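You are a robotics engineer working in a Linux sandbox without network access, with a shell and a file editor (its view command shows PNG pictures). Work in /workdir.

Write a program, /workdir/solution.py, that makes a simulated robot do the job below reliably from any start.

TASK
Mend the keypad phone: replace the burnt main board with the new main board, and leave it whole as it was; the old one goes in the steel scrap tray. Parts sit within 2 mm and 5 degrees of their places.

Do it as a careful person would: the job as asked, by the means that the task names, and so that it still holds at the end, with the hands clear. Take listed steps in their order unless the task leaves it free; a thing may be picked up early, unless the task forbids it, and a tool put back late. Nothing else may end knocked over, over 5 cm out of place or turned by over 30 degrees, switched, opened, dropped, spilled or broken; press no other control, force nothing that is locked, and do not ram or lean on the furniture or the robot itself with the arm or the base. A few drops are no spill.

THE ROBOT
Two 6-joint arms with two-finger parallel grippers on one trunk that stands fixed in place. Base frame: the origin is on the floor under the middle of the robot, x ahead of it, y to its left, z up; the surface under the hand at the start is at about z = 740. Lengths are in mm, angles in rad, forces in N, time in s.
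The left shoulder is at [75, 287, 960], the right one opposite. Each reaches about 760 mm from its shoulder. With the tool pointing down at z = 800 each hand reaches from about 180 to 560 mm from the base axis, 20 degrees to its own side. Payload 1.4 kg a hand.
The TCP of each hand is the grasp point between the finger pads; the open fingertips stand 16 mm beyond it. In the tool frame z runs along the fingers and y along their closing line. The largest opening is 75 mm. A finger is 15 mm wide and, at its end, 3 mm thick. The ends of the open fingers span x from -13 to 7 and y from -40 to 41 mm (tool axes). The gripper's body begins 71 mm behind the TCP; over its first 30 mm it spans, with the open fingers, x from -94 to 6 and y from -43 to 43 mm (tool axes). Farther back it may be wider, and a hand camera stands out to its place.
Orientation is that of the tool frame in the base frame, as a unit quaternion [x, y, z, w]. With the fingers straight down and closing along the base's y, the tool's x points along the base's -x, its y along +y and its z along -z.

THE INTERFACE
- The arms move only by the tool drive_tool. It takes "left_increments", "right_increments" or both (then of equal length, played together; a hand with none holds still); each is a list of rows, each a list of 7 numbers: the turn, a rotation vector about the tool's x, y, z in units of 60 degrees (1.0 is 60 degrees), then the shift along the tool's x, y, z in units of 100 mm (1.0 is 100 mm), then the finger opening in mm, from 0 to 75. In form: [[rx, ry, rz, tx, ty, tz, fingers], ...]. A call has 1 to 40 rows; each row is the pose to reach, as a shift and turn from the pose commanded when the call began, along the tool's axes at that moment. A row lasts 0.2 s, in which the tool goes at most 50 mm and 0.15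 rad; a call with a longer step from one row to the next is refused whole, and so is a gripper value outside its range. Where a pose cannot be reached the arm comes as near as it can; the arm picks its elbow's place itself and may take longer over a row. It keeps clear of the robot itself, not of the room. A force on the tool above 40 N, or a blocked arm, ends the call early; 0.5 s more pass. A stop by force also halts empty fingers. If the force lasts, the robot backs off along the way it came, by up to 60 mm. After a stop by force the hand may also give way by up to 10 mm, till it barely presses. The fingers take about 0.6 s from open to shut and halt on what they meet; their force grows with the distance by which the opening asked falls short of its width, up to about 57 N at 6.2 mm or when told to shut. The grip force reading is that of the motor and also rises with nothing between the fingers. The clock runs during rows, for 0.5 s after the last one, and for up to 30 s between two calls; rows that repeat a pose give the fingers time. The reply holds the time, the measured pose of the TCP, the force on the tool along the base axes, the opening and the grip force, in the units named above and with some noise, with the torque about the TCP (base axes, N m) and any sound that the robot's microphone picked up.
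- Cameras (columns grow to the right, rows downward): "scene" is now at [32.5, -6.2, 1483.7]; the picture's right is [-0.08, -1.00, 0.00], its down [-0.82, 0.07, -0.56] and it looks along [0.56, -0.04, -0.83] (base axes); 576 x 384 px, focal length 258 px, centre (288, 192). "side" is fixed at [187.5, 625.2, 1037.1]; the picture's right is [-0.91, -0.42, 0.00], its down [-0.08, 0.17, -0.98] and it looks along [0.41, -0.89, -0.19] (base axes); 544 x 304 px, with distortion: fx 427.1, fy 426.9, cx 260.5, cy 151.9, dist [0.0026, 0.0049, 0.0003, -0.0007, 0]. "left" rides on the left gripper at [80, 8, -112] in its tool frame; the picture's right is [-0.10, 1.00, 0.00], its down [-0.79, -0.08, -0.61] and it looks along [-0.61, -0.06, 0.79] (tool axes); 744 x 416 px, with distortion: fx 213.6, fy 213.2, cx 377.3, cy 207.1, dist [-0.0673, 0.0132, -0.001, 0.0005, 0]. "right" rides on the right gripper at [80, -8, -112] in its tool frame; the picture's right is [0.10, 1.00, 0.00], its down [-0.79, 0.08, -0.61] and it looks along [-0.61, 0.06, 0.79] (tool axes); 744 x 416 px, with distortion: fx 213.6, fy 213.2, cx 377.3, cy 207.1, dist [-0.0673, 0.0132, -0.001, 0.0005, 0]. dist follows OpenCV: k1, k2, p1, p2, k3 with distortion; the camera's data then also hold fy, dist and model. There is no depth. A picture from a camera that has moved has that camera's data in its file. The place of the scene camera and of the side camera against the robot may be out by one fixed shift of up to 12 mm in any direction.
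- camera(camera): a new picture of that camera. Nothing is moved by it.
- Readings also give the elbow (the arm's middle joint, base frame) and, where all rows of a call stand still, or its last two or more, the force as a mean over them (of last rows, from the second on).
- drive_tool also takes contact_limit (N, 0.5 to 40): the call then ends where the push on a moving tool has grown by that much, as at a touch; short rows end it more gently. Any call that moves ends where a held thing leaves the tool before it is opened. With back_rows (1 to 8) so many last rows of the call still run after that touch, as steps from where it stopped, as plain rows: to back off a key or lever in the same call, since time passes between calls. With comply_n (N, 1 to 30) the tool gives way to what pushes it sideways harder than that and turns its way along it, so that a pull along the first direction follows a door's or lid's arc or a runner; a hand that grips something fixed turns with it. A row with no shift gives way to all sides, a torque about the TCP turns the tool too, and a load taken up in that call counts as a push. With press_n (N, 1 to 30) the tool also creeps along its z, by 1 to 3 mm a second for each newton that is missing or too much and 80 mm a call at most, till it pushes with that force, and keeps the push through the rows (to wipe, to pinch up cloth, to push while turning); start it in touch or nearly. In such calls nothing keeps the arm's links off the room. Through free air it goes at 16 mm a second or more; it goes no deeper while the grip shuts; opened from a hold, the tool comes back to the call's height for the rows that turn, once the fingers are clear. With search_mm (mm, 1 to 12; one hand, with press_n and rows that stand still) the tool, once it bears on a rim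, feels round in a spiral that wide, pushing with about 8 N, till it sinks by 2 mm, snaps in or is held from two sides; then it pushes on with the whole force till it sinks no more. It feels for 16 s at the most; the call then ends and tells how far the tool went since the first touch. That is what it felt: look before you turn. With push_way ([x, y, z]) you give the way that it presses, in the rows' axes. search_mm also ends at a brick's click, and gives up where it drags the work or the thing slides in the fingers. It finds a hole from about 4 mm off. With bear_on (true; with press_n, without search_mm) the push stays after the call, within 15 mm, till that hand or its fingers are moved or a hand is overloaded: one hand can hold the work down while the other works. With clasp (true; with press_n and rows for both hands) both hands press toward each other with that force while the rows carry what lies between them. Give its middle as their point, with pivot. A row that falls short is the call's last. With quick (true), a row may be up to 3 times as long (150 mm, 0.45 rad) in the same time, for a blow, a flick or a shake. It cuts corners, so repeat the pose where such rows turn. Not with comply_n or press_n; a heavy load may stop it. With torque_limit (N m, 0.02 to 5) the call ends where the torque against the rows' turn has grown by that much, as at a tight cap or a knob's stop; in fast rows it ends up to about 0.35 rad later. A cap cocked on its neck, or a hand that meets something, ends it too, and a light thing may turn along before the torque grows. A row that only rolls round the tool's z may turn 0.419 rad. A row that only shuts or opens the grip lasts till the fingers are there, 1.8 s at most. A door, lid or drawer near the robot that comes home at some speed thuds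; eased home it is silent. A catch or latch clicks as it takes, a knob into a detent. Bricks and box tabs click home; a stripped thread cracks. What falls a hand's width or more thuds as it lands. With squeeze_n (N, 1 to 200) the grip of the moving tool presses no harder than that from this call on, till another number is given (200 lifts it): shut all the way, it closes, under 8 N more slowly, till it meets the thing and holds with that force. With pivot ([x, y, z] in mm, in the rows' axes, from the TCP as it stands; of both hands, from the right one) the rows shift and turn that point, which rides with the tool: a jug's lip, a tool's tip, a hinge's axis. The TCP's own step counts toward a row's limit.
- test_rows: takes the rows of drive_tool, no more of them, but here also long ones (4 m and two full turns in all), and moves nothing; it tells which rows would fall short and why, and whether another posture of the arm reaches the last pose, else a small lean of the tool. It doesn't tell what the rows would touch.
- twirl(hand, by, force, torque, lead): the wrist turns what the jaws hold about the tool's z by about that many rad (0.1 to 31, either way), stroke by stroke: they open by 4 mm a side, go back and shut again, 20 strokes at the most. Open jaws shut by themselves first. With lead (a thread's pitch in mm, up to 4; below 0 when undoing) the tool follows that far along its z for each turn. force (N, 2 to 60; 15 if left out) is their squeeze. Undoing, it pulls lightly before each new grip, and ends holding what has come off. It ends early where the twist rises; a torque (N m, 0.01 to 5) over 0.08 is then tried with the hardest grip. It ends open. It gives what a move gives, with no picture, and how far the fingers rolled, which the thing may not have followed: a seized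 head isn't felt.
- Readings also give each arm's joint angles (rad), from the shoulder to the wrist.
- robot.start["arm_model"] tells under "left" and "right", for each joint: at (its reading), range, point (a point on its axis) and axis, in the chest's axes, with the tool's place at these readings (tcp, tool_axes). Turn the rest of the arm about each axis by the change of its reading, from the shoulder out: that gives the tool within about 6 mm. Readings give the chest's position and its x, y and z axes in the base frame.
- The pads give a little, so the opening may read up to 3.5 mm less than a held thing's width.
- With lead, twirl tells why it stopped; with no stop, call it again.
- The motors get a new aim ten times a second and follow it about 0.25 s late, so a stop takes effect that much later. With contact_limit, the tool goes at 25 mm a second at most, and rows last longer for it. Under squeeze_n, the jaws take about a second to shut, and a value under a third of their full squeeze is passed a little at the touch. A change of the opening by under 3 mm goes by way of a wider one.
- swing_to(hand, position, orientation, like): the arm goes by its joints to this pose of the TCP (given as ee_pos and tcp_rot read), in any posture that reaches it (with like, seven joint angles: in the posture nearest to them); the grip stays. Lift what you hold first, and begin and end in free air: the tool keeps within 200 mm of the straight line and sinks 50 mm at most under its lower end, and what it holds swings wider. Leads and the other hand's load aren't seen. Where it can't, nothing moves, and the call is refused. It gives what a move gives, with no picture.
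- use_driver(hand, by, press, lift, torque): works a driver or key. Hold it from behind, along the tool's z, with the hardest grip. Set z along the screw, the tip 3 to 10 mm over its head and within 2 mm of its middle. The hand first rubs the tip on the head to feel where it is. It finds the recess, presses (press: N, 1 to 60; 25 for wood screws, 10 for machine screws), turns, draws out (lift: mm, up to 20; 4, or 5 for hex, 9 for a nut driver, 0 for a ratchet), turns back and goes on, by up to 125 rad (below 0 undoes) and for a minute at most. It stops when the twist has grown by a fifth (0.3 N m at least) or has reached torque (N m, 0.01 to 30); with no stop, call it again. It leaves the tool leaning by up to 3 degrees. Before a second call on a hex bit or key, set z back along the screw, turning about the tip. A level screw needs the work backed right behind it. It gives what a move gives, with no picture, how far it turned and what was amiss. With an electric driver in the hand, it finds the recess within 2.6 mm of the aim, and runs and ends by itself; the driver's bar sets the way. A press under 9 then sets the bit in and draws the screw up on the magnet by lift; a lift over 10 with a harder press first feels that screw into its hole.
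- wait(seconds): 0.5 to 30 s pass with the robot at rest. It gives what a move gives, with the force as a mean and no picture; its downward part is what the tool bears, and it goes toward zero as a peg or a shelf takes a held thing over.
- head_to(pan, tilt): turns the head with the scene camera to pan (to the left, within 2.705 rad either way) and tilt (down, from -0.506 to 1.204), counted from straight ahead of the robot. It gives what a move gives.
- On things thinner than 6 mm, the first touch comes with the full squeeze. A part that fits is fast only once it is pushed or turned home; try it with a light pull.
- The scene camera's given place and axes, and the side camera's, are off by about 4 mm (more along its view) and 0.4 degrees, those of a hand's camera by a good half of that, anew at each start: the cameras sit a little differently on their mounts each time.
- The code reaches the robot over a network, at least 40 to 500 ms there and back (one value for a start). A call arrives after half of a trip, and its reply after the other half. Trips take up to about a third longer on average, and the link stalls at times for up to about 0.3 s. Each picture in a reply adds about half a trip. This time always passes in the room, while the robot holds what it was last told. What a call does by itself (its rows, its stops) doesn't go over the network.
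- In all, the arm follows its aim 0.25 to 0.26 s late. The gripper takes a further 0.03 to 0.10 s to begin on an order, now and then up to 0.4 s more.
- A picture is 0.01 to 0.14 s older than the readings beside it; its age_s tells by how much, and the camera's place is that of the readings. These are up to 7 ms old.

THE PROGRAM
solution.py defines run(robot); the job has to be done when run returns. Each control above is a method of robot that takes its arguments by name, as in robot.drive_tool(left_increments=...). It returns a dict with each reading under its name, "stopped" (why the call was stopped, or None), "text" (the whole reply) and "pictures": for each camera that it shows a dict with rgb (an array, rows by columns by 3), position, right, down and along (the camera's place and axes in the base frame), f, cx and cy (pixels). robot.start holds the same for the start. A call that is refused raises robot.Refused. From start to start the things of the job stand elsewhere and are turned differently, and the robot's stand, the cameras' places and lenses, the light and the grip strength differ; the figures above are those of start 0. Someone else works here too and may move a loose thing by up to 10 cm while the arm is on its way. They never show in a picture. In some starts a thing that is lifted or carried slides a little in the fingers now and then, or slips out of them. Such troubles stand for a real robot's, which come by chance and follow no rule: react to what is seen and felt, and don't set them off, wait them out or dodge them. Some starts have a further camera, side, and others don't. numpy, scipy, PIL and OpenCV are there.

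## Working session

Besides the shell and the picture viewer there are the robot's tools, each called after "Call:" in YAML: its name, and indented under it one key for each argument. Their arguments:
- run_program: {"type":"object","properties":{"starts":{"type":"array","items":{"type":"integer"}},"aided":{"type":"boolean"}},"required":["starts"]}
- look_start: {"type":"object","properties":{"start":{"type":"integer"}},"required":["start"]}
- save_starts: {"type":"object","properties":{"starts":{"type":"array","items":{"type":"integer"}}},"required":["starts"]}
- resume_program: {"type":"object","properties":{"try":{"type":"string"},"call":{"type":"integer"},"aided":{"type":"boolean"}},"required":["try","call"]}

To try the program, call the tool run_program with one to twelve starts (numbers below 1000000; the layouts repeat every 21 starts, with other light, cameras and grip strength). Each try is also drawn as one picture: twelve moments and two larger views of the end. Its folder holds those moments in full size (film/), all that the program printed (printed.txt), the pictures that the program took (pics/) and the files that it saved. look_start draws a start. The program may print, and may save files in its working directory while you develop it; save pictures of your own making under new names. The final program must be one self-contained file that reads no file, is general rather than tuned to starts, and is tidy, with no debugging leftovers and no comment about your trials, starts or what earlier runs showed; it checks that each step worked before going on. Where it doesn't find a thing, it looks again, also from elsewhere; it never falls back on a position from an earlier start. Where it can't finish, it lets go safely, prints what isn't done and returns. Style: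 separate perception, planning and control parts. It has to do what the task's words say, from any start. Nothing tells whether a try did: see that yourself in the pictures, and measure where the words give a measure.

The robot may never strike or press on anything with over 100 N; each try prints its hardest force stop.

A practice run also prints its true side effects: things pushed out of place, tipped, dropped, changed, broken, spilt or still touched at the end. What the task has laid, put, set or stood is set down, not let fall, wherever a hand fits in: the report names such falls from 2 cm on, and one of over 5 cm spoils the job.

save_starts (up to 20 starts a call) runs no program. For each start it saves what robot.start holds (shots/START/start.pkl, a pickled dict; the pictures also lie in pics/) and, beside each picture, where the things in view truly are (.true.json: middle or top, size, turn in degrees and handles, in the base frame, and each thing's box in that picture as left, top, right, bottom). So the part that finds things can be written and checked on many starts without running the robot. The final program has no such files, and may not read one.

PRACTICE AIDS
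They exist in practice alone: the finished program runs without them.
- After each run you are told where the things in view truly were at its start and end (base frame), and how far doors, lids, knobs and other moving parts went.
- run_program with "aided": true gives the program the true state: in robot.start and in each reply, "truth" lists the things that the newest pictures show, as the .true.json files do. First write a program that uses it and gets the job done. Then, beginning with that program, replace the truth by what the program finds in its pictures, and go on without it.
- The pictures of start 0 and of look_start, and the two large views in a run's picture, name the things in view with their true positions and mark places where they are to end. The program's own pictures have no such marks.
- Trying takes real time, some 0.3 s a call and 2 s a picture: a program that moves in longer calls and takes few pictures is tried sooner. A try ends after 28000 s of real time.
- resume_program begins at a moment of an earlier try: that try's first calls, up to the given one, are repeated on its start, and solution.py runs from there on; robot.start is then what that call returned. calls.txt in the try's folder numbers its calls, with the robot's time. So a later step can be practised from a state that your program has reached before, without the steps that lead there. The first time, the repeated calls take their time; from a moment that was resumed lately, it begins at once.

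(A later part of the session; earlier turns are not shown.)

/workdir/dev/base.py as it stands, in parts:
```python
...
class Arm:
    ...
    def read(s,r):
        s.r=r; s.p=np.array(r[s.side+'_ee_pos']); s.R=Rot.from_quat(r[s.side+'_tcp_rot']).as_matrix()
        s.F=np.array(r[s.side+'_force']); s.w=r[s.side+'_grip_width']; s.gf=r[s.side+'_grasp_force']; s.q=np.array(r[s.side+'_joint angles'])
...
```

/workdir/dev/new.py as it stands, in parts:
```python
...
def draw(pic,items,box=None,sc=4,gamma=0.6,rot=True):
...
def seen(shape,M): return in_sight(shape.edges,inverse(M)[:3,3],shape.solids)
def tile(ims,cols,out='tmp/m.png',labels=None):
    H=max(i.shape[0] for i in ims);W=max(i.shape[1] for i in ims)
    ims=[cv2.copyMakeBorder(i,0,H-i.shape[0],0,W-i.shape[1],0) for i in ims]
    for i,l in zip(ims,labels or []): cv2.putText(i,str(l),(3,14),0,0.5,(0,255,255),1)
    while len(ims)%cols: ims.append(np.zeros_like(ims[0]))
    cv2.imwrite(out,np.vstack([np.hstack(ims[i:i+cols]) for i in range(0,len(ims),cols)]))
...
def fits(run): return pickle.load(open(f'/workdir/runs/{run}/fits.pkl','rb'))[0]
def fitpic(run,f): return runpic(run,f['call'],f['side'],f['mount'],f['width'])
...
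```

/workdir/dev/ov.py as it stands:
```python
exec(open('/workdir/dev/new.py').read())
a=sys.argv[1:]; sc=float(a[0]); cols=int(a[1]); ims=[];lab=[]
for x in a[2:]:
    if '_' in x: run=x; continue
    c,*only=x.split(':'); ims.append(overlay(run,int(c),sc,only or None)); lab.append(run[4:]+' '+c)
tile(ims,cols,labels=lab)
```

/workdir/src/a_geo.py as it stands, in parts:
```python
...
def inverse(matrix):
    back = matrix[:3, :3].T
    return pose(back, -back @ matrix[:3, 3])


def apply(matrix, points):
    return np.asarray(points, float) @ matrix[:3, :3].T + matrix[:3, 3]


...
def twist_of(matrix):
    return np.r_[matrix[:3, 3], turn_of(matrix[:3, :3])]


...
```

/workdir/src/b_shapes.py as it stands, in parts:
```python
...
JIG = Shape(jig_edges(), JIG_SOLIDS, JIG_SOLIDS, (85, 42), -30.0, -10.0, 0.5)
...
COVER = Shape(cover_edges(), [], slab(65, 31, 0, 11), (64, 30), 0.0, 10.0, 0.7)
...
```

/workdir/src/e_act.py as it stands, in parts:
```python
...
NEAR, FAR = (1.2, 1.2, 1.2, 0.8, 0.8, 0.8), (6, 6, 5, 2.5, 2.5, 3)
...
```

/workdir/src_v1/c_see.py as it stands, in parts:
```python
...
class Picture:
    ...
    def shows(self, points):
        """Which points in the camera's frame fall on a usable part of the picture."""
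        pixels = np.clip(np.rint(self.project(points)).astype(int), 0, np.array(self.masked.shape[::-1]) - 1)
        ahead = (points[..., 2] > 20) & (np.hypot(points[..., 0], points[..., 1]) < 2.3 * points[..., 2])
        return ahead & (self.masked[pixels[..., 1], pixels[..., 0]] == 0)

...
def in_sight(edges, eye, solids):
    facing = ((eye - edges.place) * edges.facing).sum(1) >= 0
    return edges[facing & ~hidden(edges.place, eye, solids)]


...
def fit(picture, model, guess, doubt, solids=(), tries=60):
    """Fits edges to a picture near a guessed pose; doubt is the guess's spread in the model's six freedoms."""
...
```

Call:
run_program:
  starts: [2,3,4,8]
  aided: true

```text
start 2: the program ran to its end; ended at 170 s after 73 calls; force stops 0; side effects: none; picture: runs/023_start2/film.png
truly, at the start (base frame, mm): new main board middle [471.0, 182.0, 758.0], turned -117.0 degrees; front shell middle [507.0, 15.0, 769.0], turned -90.0 degrees; red back cover middle [507.0, 15.0, 776.0], turned -90.0 degrees; scrap top [512.0, -180.0, 746.0], turned -90.0 degrees; steel scrap tray middle [512.0, -180.0, 751.0], turned -90.0 degrees; parts stand middle [471.0, 182.0, 748.0], turned -117.0 degrees; parts stand middle [625.0, -155.0, 748.0], turned -90.0 degrees; blue main board middle [538.0, 377.0, 755.0], turned -90.0 degrees
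truly, at the end (base frame, mm): new main board middle [471.0, 182.0, 758.0], turned -117.0 degrees; front shell middle [507.0, 15.0, 769.0], turned -90.0 degrees; red back cover middle [507.0, 15.0, 776.0], turned -90.0 degrees; scrap top [512.0, -180.0, 746.0], turned -90.0 degrees; parts stand middle [471.0, 182.0, 748.0], turned -117.0 degrees; steel scrap tray middle [512.0, -180.0, 751.0], turned -90.0 degrees; blue main board middle [538.0, 377.0, 755.0], turned -90.0 degrees; black phone battery middle [538.0, 459.0, 757.0], turned -90.0 degrees
  #36 inspect JIG 0.61 j7.8/1.4 COV 0.61 j15.1/10.9 seat[ 1.3 0.4 1.1 0.9 -0.0 -0.2] tips[ 3.3 2.6 31.7 32.6] T[507, 15, 776] -90/0
Setback: the back cover is not seen where it should be.
    search COVER 0.67 [546.  15. 741.] -90 t7 | 0.54 [541.  16. 748.] 88 t2 | 0.51 [542.   1. 747.] 89 t2
    search COVER 1.00 [521.  18. 771.] -91 t1 | 0.67 [521.  18. 770.] 88 t1 | 0.64 [525.  11. 765.] -87 t6
    grip back cover left lean 35 ease 0.97
  #43 inspect JIG 0.64 j1.2/0.8 COV 0.56 j15.4/11.8 seat[ 1.0 0.3 0.9 0.9 -0.1 -0.2] tips[-2.9 -0.8 39.6 39.8] T[507, 15, 776] -90/0
Setback: the back cover is not seen where it should be.
    search COVER 0.68 [546.  16. 741.] -90 t8 | 0.54 [541.  16. 747.] 88 t2 | 0.51 [542.   1. 747.] 89 t2
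    search COVER 1.00 [521.  19. 771.] -91 t1 | 0.76 [526.  18. 767.] -92 t7 | 0.67 [521.  19. 770.] 88 t1
    grip back cover left lean 35 ease 0.97
  #50 inspect JIG 0.63 j1.4/0.5 COV 0.31 j8.8/1.6 seat[ 0.6 0.1 0.9 0.8 0.0 -0.0] tips[-3.6 0.2 36.5 36.7] T[507, 15, 776] -90/0
Setback: the back cover is not seen where it should be.
    search COVER 0.63 [546.  15. 741.] -90 t7 | 0.53 [543.  16. 746.] 88 t3 | 0.51 [543.  -0. 746.] 89 t2
    search COVER 1.00 [521.  18. 771.] -91 t1 | 0.67 [521.  18. 771.] 88 t1 | 0.49 [520.  29. 773.] -91 t1
    grip back cover left lean 35 ease 0.97
  #57 inspect JIG 0.61 j1.1/0.2 COV 0.33 j9.3/1.9 seat[ 1.0 0.1 1.2 0.8 -0.2 -0.1] tips[-1.4 1.0 37.4 37.6] T[507, 15, 776] -90/0
Setback: the back cover is not seen where it should be.
    search COVER 0.67 [544.  15. 743.] -89 t7 | 0.54 [541.  16. 747.] 88 t2 | 0.52 [542.   0. 746.] 89 t2
    search COVER 1.00 [521.  18. 771.] -91 t1 | 0.78 [527.  17. 767.] -93 t7 | 0.67 [521.  18. 770.] 88 t1
    grip back cover left lean 35 ease 0.97
  #64 inspect JIG 0.62 j0.6/0.2 COV 0.32 j9.6/2.1 seat[ 1.3 -0.1 0.8 0.7 -0.1 -0.2] tips[-2.3 -0.2 38.1 38.1] T[507, 15, 776] -90/0
Setback: the back cover is not seen where it should be.
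    search COVER 0.66 [544.  15. 743.] -89 t7 | 0.54 [543.  15. 746.] 88 t3 | 0.52 [542.  -0. 746.] 89 t2
    search COVER 1.00 [521.  18. 771.] -91 t1 | 0.67 [521.  18. 770.] 88 t1 | 0.65 [524.  11. 766.] -88 t6
    grip back cover left lean 35 ease 0.97
  #71 inspect JIG 0.60 j0.3/0.6 COV 0.33 j9.5/1.9 seat[ 1.4 0.1 0.8 0.8 -0.2 -0.2] tips[-2.6 1.1 39.1 39.9] T[507, 15, 776] -90/0
Setback: the back cover is not seen where it should be.
STOPPED Stuck('the back cover could not be handled')
END t 169.5 calls 73 pics 21 real 228 cpu 23

start 3: the program ran to its end; ended at 261 s after 152 calls; force stops 0; side effects: none; picture: runs/023_start3/film.png
truly, at the start (base frame, mm): new main board middle [498.0, 275.0, 758.0], turned -115.0 degrees; front shell middle [507.0, 65.0, 769.0], turned -90.0 degrees; red back cover middle [507.0, 65.0, 776.0], turned -90.0 degrees; scrap top [512.0, -130.0, 746.0], turned -90.0 degrees; steel scrap tray middle [512.0, -130.0, 751.0], turned -90.0 degrees; parts stand middle [498.0, 275.0, 748.0], turned -115.0 degrees; parts stand middle [625.0, -105.0, 748.0], turned -90.0 degrees
truly, at the end (base frame, mm): new main board middle [507.0, 65.0, 775.0], turned -90.0 degrees; front shell middle [507.0, 65.0, 769.0], turned -90.0 degrees; red back cover middle [507.0, 65.0, 776.0], turned -90.0 degrees; burnt main board middle [516.0, -139.0, 750.0], turned -90.0 degrees; scrap top [512.0, -130.0, 746.0], turned -90.0 degrees; parts stand middle [498.0, 275.0, 748.0], turned -115.0 degrees; steel scrap tray middle [512.0, -130.0, 751.0], turned -90.0 degrees; blue main board middle [538.0, 427.0, 755.0], turned -90.0 degrees
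3.9 0.1 2.1 2.2] T[508, 66, 803] -90/0
  #104 line_up FRA 0.88 j0.3/0.1 JIG 0.76 j0.5/0.1 seat[ 0.8 -0.2 7.9 -0.0 0.1 -0.1] tips[-4.1 0.1 2.3 2.5] T[507, 64, 783] -90/0
   #105 t188 ['heard: snap']
  #106 install FRA 0.73 j1.6/1.1 JIG 0.76 j1.3/0.2 seat[-1.6 0.2 0.3 0.5 -0.9 -0.0] tips[-2.6 -0.0 2.0 1.9] T[507, 65, 775] -90/0
  #110 install JIG 0.70 j1.3/0.3 FRA 0.70 j0.9/0.8 seat[-0.8 0.2 -0.2 0.7 -1.6 -0.1] tips[-3.0 -0.9 28.8 28.0] T[507, 65, 775] -90/0
Done: fit the middle frame
STATE 7 at call 111 t 193.0 pics 34
    grip battery left lean 30 ease 0.99
  #113 inspect BAT 1.00 j0.6/0.4 at[412.7 -62.6 737.0] y-91 t0.6 tips[ 9.0 0.1 42.2 42.4] T[398, -81, 743] -91/0
  #115 pick BAT 0.99 j0.3/0.2 at[412.7 -62.8 737.2] y-91 t0.7 tips[9.4 0.4 5.3 5.3] T[398, -81, 743] -91/0
  #118 lift BAT 1.00 j0.3/0.1 at[410.5 -61.0 759.4] y-92 t0.5 tips[ 9.1 -0.0 5.1 5.1] T[396, -79, 765] -91/1
  #121 install BAT 0.93 j0.3/0.1 JIG 0.51 j1.0/0.4 seat[ 1.8 -3.3 28.2 0.0 0.4 0.2] tips[9.3 0.0 5.0 5.0] T[504, 51, 806] -90/0
  #123 line_up BAT 0.91 j0.1/0.1 JIG 0.69 j0.4/0.4 seat[-0.6 -0.9 8.8 -0.6 -0.2 -0.3] tips[ 9.5 -0.0 4.9 4.9] T[506, 53, 786] -90/1
  #125 install BAT 0.89 j0.0/0.1 JIG 0.72 j0.7/0.2 seat[-0.3 -0.2 -0.2 0.1 0.2 -0.1] tips[ 9.5 -0.0 4.9 4.9] T[507, 53, 777] -90/0
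  #129 install JIG 0.62 j1.2/0.2 BAT 0.99 j0.4/0.4 seat[-0.5 -0.1 0.1 0.0 -0.2 -0.1] tips[ 8.7 -2.1 31.5 31.3] T[507, 53, 777] -90/0
Done: fit the battery
STATE 8 at call 130 t 222.4 pics 41
    grip back cover left lean 25 ease 1.00
  #132 inspect COV 1.00 j1.2/0.7 at[402.8 72.0 739.2] y-91 t0.3 tips[-2.1 1.0 36.1 37.1] T[390, 66, 746] -90/0
  #135 pick COV 0.98 j0.2/0.3 at[403.0 72.0 739.2] y-91 t0.2 tips[-3.3 -0.8 1.7 1.8] T[390, 66, 746] -90/0
  #138 lift COV 0.98 j1.0/0.1 at[399.9 73.2 761.8] y-91 t0.7 tips[-3.1 0.0 1.4 1.5] T[387, 67, 768] -90/0
  #141 install COV 0.98 j0.3/0.2 JIG 0.79 j1.3/0.5 seat[ 1.5 0.0 29.0 0.5 -0.0 0.4] tips[-2.9 -0.1 1.3 1.2] T[507, 63, 805] -90/0
  #143 line_up COV 0.98 j0.1/0.1 JIG 0.80 j0.9/0.2 seat[-0.9 0.0 10.5 0.1 0.3 -0.0] tips[-2.8 -0.1 1.2 1.1] T[507, 66, 786] -90/1
   #144 t250 ['heard: snap']
  #145 install COV 0.99 j0.2/0.3 JIG 0.80 j1.2/0.4 seat[ 0.1 0.2 -0.2 0.2 0.4 -0.1] tips[-2.9 -0.1 1.5 1.2] T[507, 65, 776] -90/0
  #149 install JIG 0.77 j1.2/0.4 COV 1.00 j0.1/0.3 seat[ 0.2 0.2 -0.2 0.1 0.1 -0.0] tips[-3.4 -0.8 28.7 28.2] T[507, 65, 776] -90/0
Done: fit the back cover
STATE 9 at call 150 t 255.8 pics 48
END t 261.4 calls 152 pics 48 real 415 cpu 20

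start 4: the program ran to its end; ended at 328 s after 165 calls; force stops 0; side effects: none; picture: runs/023_start4/film.png
truly, at the start (base frame, mm): new main board middle [584.0, 199.0, 758.0], turned -73.0 degrees; front shell middle [507.0, 15.0, 769.0], turned -90.0 degrees; red back cover middle [507.0, 15.0, 776.0], turned -90.0 degrees; scrap top [512.0, -180.0, 746.0], turned -90.0 degrees; steel scrap tray middle [512.0, -180.0, 751.0], turned -90.0 degrees; parts stand middle [584.0, 199.0, 748.0], turned -73.0 degrees; parts stand middle [625.0, -155.0, 748.0], turned -90.0 degrees; blue main board middle [538.0, 377.0, 755.0], turned -90.0 degrees; black phone battery middle [538.0, 459.0, 757.0], turned -90.0 degrees; white speaker cover middle [612.0, 389.0, 752.0], turned -90.0 degrees
truly, at the end (base frame, mm): new main board middle [507.0, 15.0, 775.0], turned -90.0 degrees; front shell middle [507.0, 15.0, 769.0], turned -90.0 degrees; red back cover middle [507.0, 15.0, 776.0], turned -90.0 degrees; burnt main board middle [514.0, -180.0, 750.0], turned -90.0 degrees; scrap top [512.0, -180.0, 746.0], turned -90.0 degrees; steel scrap tray middle [512.0, -180.0, 751.0], turned -90.0 degrees; blue main board middle [538.0, 377.0, 755.0], turned -90.0 degrees; black phone battery middle [538.0, 459.0, 757.0], turned -90.0 degrees
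t[-1.3 0.2 -0.1 0.2 -0.8 -0.2] tips[-3.1 -0.1 1.8 1.6] T[507, 15, 775] -90/0
  #117 install JIG 0.80 j0.9/0.2 FRA 0.73 j0.2/0.1 seat[-1.2 0.0 -0.1 0.2 -0.9 -0.1] tips[-4.3 -2.8 27.6 26.9] T[507, 15, 775] -90/0
Done: fit the middle frame
STATE 7 at call 118 t 232.6 pics 36
    grip battery left lean 35 ease 0.97
  #120 inspect BAT 1.00 j0.2/0.2 at[400.7 -83.9 737.3] y-91 t0.0 tips[10.6 1.1 45.5 45.7] T[401, -99, 743] -90/0
  #123 pick BAT 1.00 j0.5/0.1 at[400.5 -84.3 737.4] y-91 t0.1 tips[7.6 0.6 6.3 6.4] T[401, -99, 743] -90/0
  #126 lift BAT 0.99 j0.5/0.2 at[398.2 -83.1 758.8] y-91 t0.9 tips[ 7.6 -0.0 6.3 6.4] T[399, -97, 763] -90/1
  #129 install BAT 0.98 j0.1/0.2 JIG 0.51 j2.9/0.9 seat[ 0.5 0.9 29.9 0.6 -0.7 0.3] tips[7.6 0.0 6.2 6.3] T[505, 3, 804] -90/1
  #132 line_up BAT 0.96 j0.1/0.1 JIG 0.74 j2.5/0.8 seat[ 0.6 -2.7 7.1 0.0 1.0 0.0] tips[ 7.6 -0.0 6.3 6.3] T[504, 2, 784] -90/1
  #134 line_up BAT 0.96 j0.1/0.2 JIG 0.74 j0.5/0.2 seat[ 0.3 0.3 9.8 0.0 -0.0 -0.0] tips[ 7.4 -0.0 6.2 6.3] T[507, 3, 787] -90/1
  #136 install BAT 0.97 j0.1/0.1 JIG 0.79 j1.0/0.7 seat[ 0.1 -0.1 -0.3 -0.5 -0.2 -0.3] tips[7.3 0.0 6.3 6.4] T[507, 3, 777] -90/1
  #140 install JIG 0.70 j1.5/0.2 BAT 0.99 j0.2/0.2 seat[-0.1 0.0 -0.4 -0.3 -0.2 -0.2] tips[ 6.6 -2.2 31.3 31.2] T[507, 3, 777] -90/0
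Done: fit the battery
STATE 8 at call 141 t 278.9 pics 44
    grip back cover left lean 30 ease 0.99
  #143 inspect COV 0.99 j0.6/0.3 at[389.6 48.6 738.2] y-91 t0.4 tips[-1.7 0.9 40.7 41.3] T[390, 46, 746] -90/0
  #145 pick COV 0.97 j0.7/0.3 at[389.9 49.0 738.8] y-91 t0.3 tips[-1.8 -1.5 1.9 1.8] T[390, 46, 746] -90/0
  #148 lift COV 0.98 j1.1/0.2 at[386.5 50.4 762.1] y-91 t0.9 tips[-1.6 -0.1 1.9 1.8] T[386, 47, 769] -90/1
  #151 install COV 0.97 j0.2/0.1 JIG 0.85 j1.5/0.3 seat[ 0.9 -1.8 30.4 0.3 0.4 0.2] tips[-1.4 -0.2 1.9 1.7] T[505, 14, 807] -90/0
  #154 line_up COV 0.97 j0.0/0.0 JIG 0.83 j1.1/0.4 seat[-0.8 0.3 12.3 -0.4 0.1 -0.0] tips[-1.4 -0.1 1.8 1.6] T[507, 16, 788] -90/0
  #156 install COV 0.97 j0.0/0.3 JIG 0.83 j1.6/0.6 seat[-0.3 1.5 5.7 0.2 0.0 0.8] tips[-1.4 -0.1 1.8 1.6] T[508, 15, 782] -89/0
   #157 t315 ['heard: snap']
  #158 install COV 0.97 j0.1/0.2 JIG 0.83 j1.2/0.3 seat[ 0.1 0.2 -0.1 0.4 0.2 0.1] tips[-1.4 -0.1 1.8 1.5] T[507, 15, 776] -90/0
  #162 install JIG 0.80 j2.0/0.5 COV 0.99 j0.2/0.4 seat[ 0.2 0.1 0.1 0.2 -0.1 0.0] tips[-2.9 -3.1 26.2 25.5] T[507, 15, 776] -90/0
Done: fit the back cover
STATE 9 at call 163 t 322.3 pics 52
END t 328.1 calls 165 pics 52 real 495 cpu 24

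start 8: the program ran to its end; ended at 292 s after 155 calls; force stops 0; side effects: none; picture: runs/023_start8/film.png
truly, at the start (base frame, mm): new main board middle [465.0, 322.0, 758.0], turned -94.0 degrees; front shell middle [507.0, 115.0, 769.0], turned -90.0 degrees; red back cover middle [507.0, 115.0, 776.0], turned -90.0 degrees; scrap top [512.0, -80.0, 746.0], turned -90.0 degrees; parts stand middle [465.0, 322.0, 748.0], turned -94.0 degrees; steel scrap tray middle [512.0, -80.0, 751.0], turned -90.0 degrees; blue main board middle [538.0, 477.0, 755.0], turned -90.0 degrees; parts stand middle [625.0, -55.0, 748.0], turned -90.0 degrees
truly, at the end (base frame, mm): new main board middle [507.0, 115.0, 775.0], turned -90.0 degrees; front shell middle [507.0, 115.0, 769.0], turned -90.0 degrees; red back cover middle [507.0, 115.0, 776.0], turned -90.0 degrees; burnt main board middle [517.0, -86.0, 750.0], turned -90.0 degrees; scrap top [512.0, -80.0, 746.0], turned -90.0 degrees; parts stand middle [465.0, 322.0, 748.0], turned -94.0 degrees; steel scrap tray middle [512.0, -80.0, 751.0], turned -90.0 degrees
[506, 114, 783] -90/1
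  #107 line_up FRA 0.86 j0.3/0.2 JIG 0.76 j0.5/0.1 seat[ 0.5 -0.4 7.9 -0.5 0.2 0.1] tips[-4.1 0.1 1.5 1.9] T[507, 115, 783] -90/1
   #108 t210 ['heard: snap']
  #109 install FRA 0.72 j1.2/1.2 JIG 0.77 j1.0/0.2 seat[-1.1 0.1 -0.2 0.0 -1.1 -0.3] tips[-2.9 0.0 1.4 1.5] T[507, 115, 775] -90/0
  #113 install JIG 0.75 j1.6/0.3 FRA 0.67 j0.3/0.8 seat[-0.7 0.2 -0.2 0.4 -1.7 -0.2] tips[-3.5 -3.2 27.1 26.3] T[507, 115, 775] -90/0
Done: fit the middle frame
STATE 7 at call 114 t 216.5 pics 35
    grip battery left lean 30 ease 0.99
  #116 inspect BAT 1.00 j0.8/0.2 at[427.3 -15.3 736.3] y-91 t0.3 tips[ 9.0 1.6 44.1 44.3] T[403, -26, 743] -90/0
  #118 pick BAT 0.99 j1.3/0.5 at[428.4 -14.6 736.2] y-91 t0.6 tips[ 9.3 -1.0 5.7 5.8] T[403, -26, 743] -90/0
  #121 lift BAT 0.98 j1.1/0.2 at[424.9 -11.6 758.3] y-91 t0.9 tips[ 9.6 -0.1 5.5 5.8] T[399, -23, 765] -90/1
  #124 install BAT 0.94 j0.5/0.2 JIG 0.62 j1.1/0.3 seat[ 0.4 -1.0 30.2 0.1 0.1 -0.0] tips[10.0 -0.0 5.2 5.5] T[506, 102, 807] -90/0
  #127 line_up BAT 0.95 j0.4/0.1 JIG 0.72 j1.0/0.3 seat[-1.1 0.2 8.1 -0.6 0.2 0.0] tips[10.4 -0.1 5.0 5.3] T[507, 104, 785] -90/1
  #129 install BAT 0.90 j0.2/0.1 JIG 0.72 j1.0/0.3 seat[-0.7 -0.1 0.1 -0.2 0.1 0.1] tips[10.6 -0.1 4.9 5.2] T[507, 103, 777] -90/0
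  #133 install JIG 0.68 j0.8/0.2 BAT 0.99 j0.4/0.2 seat[-0.6 -0.2 0.4 -0.2 0.0 0.3] tips[10.0 -1.4 31.7 32.0] T[507, 103, 777] -90/0
Done: fit the battery
STATE 8 at call 134 t 253.2 pics 42
    grip back cover left lean 25 ease 1.00
  #136 inspect COV 1.00 j0.9/0.2 at[415.4 113.5 738.6] y-91 t0.1 tips[-2.6 2.1 37.7 38.0] T[389, 114, 746] -90/0
  #138 pick COV 0.97 j0.4/0.2 at[415.3 113.9 738.8] y-91 t0.2 tips[-2.8 -1.2 1.6 1.2] T[389, 114, 746] -90/0
  #141 lift COV 0.97 j1.3/0.0 at[412.2 115.5 763.2] y-91 t0.4 tips[-2.8 -0.1 1.7 1.2] T[386, 115, 770] -90/0
  #144 install COV 0.96 j0.3/0.2 JIG 0.80 j2.0/0.2 seat[ 3.0 -1.1 29.3 0.3 0.1 0.2] tips[-2.6 -0.2 1.5 0.8] T[506, 112, 805] -90/0
  #146 line_up COV 0.97 j0.1/0.1 JIG 0.74 j1.6/0.2 seat[-1.2 0.0 10.8 -0.1 0.2 0.1] tips[-2.5 -0.2 1.4 0.7] T[507, 116, 787] -90/1
   #147 t279 ['heard: snap']
  #148 install COV 0.97 j0.1/0.0 JIG 0.79 j0.6/0.3 seat[ 0.2 0.3 -0.2 0.2 0.4 -0.1] tips[-2.5 -0.2 1.5 0.8] T[507, 115, 776] -90/0
  #152 install JIG 0.79 j1.4/0.3 COV 0.99 j0.1/0.4 seat[ 0.3 0.2 -0.2 0.3 0.0 -0.2] tips[-2.8 -0.5 28.2 26.7] T[507, 115, 776] -90/0
Done: fit the back cover
STATE 9 at call 153 t 286.3 pics 49
END t 292.0 calls 155 pics 49 real 446 cpu 21
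```

```bash
cd /workdir; head -24 runs/023_start2/printed.txt | cut -c1-170; python3 dev/ov.py 2 2 023_start2 36 43 50 57
```

```text
    search COVER 0.70 [521.  19. 770.] -91 t0 | 0.63 [521.  19. 770.] 91 t0 | 0.45 [521.  36. 769.] 91 t0
    grip back cover left lean 35 ease 0.96
    search ? 0.86 [507.   8. 775.] 95 t2 | 0.86 [507.   8. 775.] -84 t2 | 0.86 [507.   8. 776.] -84 t2
    search BOARD 0.60 [482. 188. 754.] -116 t0 | 0.37 [484. 192. 753.] 64 t0 | 0.35 [518. 366. 754.] -159 t0
    search TRAY 0.51 [ 528. -178.  745.] 91 t0 | 0.51 [ 528. -178.  745.] -88 t0 | 0.43 [524.  20. 745.] 91 t0
Done: find the phone, the new board and the tray
STATE 1 at call 6 t 17.7 pics 2
    grip back cover left lean 35 ease 0.96
  #8 inspect JIG 0.53 j13.1/7.9 COV 0.58 j12.4/9.6 seat[0.0 0.0 0.0 0.0 0.0 0.0] tips[-9.6 3.9 34.8 39.4] T[507, 15, 776] -90/0
Setback: the back cover is not seen where it should be.
    search COVER 0.68 [547.  15. 741.] -89 t8 | 0.52 [542.  16. 747.] 88 t3 | 0.52 [543.  -0. 746.] 89 t3
    search COVER 1.00 [521.  18. 771.] -91 t1 | 0.67 [521.  18. 770.] 88 t2 | 0.65 [525.  11. 766.] -88 t6
    grip back cover left lean 35 ease 0.97
  #15 inspect JIG 0.61 j2.0/0.6 COV 0.56 j15.2/9.8 seat[ 1.1 0.4 1.0 1.0 -0.0 -0.2] tips[-4.8 0.6 39.2 39.9] T[507, 15, 776] -90/0
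Setback: the back cover is not seen where it should be.
    search COVER 0.67 [546.  16. 741.] -90 t8 | 0.53 [541.  16. 748.] 88 t2 | 0.52 [542.   0. 746.] 89 t2
    search COVER 1.00 [521.  19. 771.] -91 t1 | 0.67 [521.  18. 770.] 88 t1 | 0.63 [525.  11. 766.] -87 t6
    grip back cover left lean 35 ease 0.97
  #22 inspect JIG 0.53 j0.5/0.2 COV 0.59 j14.8/9.7 seat[ 0.7 0.2 1.0 0.8 -0.1 -0.2] tips[-2.0 -0.0 39.5 39.5] T[507, 15, 776] -90/0
Setback: the back cover is not seen where it should be.
    search COVER 0.66 [546.  15. 741.] -90 t8 | 0.52 [542.  16. 747.] 88 t3 | 0.52 [542.  -0. 746.] 89 t3
    search COVER 1.00 [521.  18. 771.] -91 t1 | 0.67 [521.  18. 770.] 88 t1 | 0.54 [524.  14. 766.] 90 t4
    grip back cover left lean 35 ease 0.97
  #29 inspect JIG 0.53 j1.0/0.1 COV 0.58 j14.8/9.7 seat[ 1.3 0.4 0.9 1.0 -0.1 -0.3] tips[-2.0 -1.6 36.4 37.0] T[507, 15, 776] -90/0
```

View /workdir/tmp/m.png

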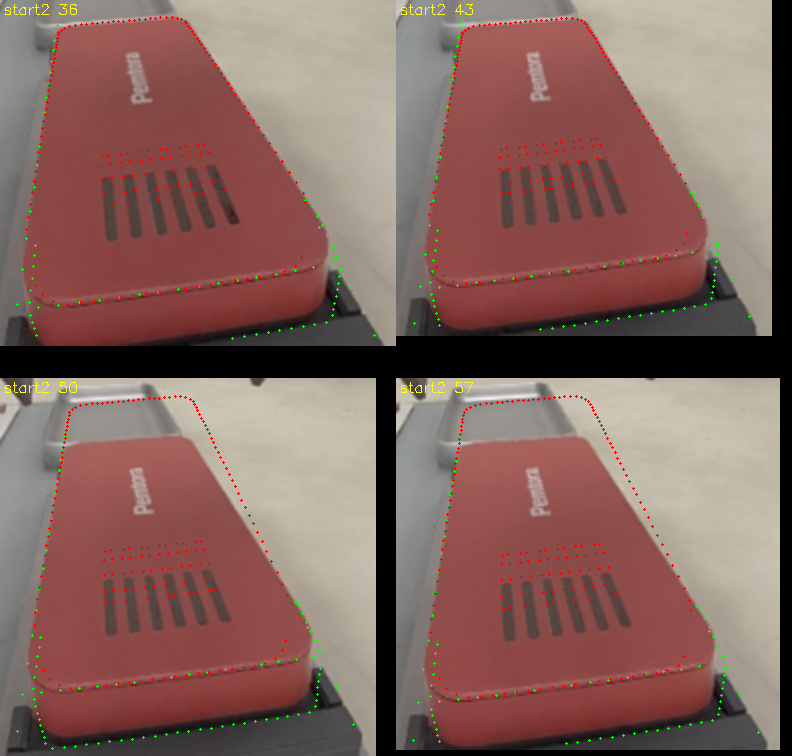

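```bash
cd /workdir; cat > tmp/s4.py <<'E'
exec(open('dev/new.py').read())
run='023_start2'; F=fits(run); ims=[]
for c in (8,50):
    f=[f for f in F if f['call']==c][0]; p=fitpic(run,f)
    m=fit(p,COVER.edges,f['guess'],(10,10,10,4,4,4),(),400); print(m.score,twist_of(inverse(f['guess'])@m.pose))
    j=fit(p,JIG.edges,m.pose,NEAR,f['solids']); print('jig at cover',j.score,twist_of(inverse(m.pose)@j.pose),'cam',inverse(j.pose)[:3,3])
    E=in_sight(JIG.edges,inverse(j.pose)[:3,3],f['solids']); print(len(E),p.shows(apply(j.pose,E.place)).sum(),len(JIG.edges))
    ims.append(draw(p,[(E,j.pose,(0,255,0)),(seen(COVER,f['guess']),f['guess'],(0,255,255))],box=(150,0,600,416),sc=2))
tile(ims,2)
E
python3 tmp/s4.py; grep -h JIG runs/023_start[348]/printed.txt | sed 's/.*\(JIG [^ ]* [^ ]*\).*/\1/' | sort | head -24 | tr '\n' ';'
```

```text
0.9923619352531018 [-8.24 -3.92  0.21 -1.87  1.12 -0.79]
jig at cover 0.5359261396857269 [-0.23 -0.12  0.34 -0.33 -0.02 -0.12] cam [-128.96    6.79   97.78]
111 58 460
0.524062245732053 [-10.15   4.18  -7.79   2.38  11.54   1.88]
jig at cover 0.0 [0. 0. 0. 0. 0. 0.] cam [-143.33   11.63   80.53]
110 55 460
JIG 0.51 j1.0/0.4;JIG 0.51 j2.9/0.9;JIG 0.54 j3.2/0.9;JIG 0.57 j3.1/0.4;JIG 0.61 j1.7/0.4;JIG 0.62 j1.1/0.3;JIG 0.62 j1.2/0.2;JIG 0.66 j0.3/0.3;JIG 0.67 j0.6/0.4;JIG 0.68 j0.8/0.2;JIG 0.68 j1.3/0.2;JIG 0.69 j0.4/0.4;JIG 0.69 j0.7/0.3;JIG 0.70 j1.3/0.3;JIG 0.70 j1.5/0.2;JIG 0.71 j3.0/1.0;JIG 0.71 j5.8/1.5;JIG 0.72 j0.7/0.2;JIG 0.72 j0.9/0.2;JIG 0.72 j1.0/0.3;JIG 0.72 j1.0/0.3;JIG 0.72 j1.1/0.2;JIG 0.74 j0.5/0.2;JIG 0.74 j0.8/0.2;
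```

View /workdir/tmp/m.png

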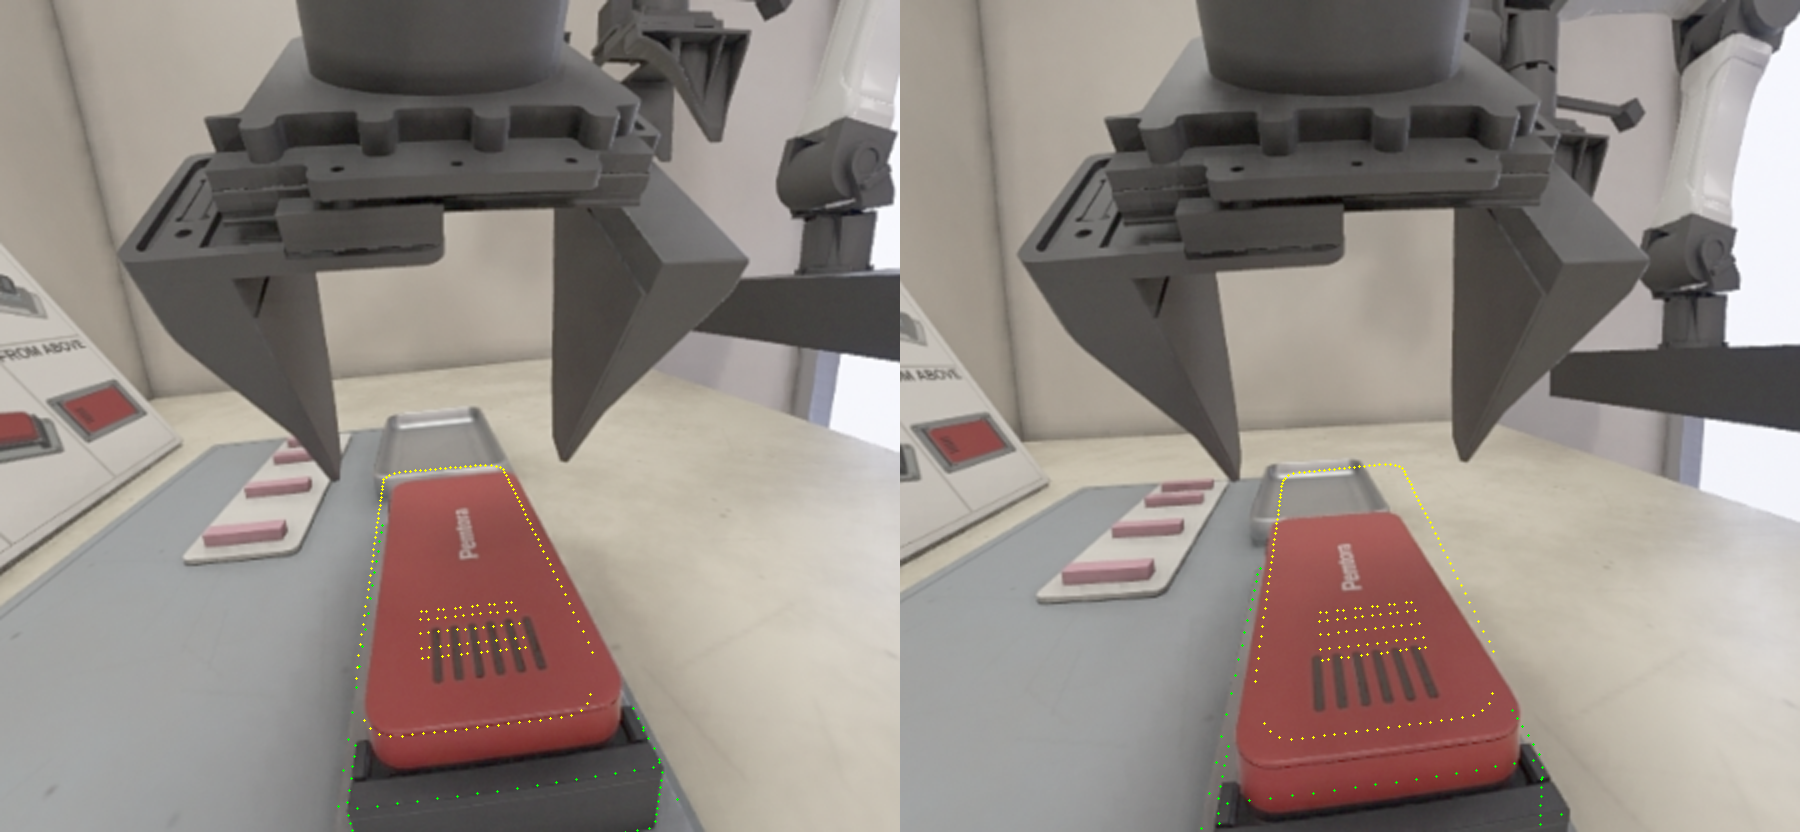

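```bash
cd /workdir; cat > tmp/s5.py <<'E'
exec(open('dev/new.py').read())
ims=[];lab=[]
for run,cs in (('023_start4',(129,136,140)),('023_start3',(104,110,143))):
  F=fits(run)
  for c in cs:
    f=[f for f in F if f['call']==c and f['shape']=='JIG'][0]; p=fitpic(run,f)
    E=in_sight(JIG.edges,inverse(f['pose'])[:3,3],f['solids']); E=E[p.shows(apply(f['pose'],E.place))]
    ims.append(draw(p,[(E,f['pose'],(0,255,0))],box=(270,0,480,230),sc=3)); lab.append('%s %d %.2f n%d'%(run[4:],c,f['score'],len(E)))
tile(ims,3,labels=lab)
E
python3 tmp/s5.py
```

```text
(no output)
```

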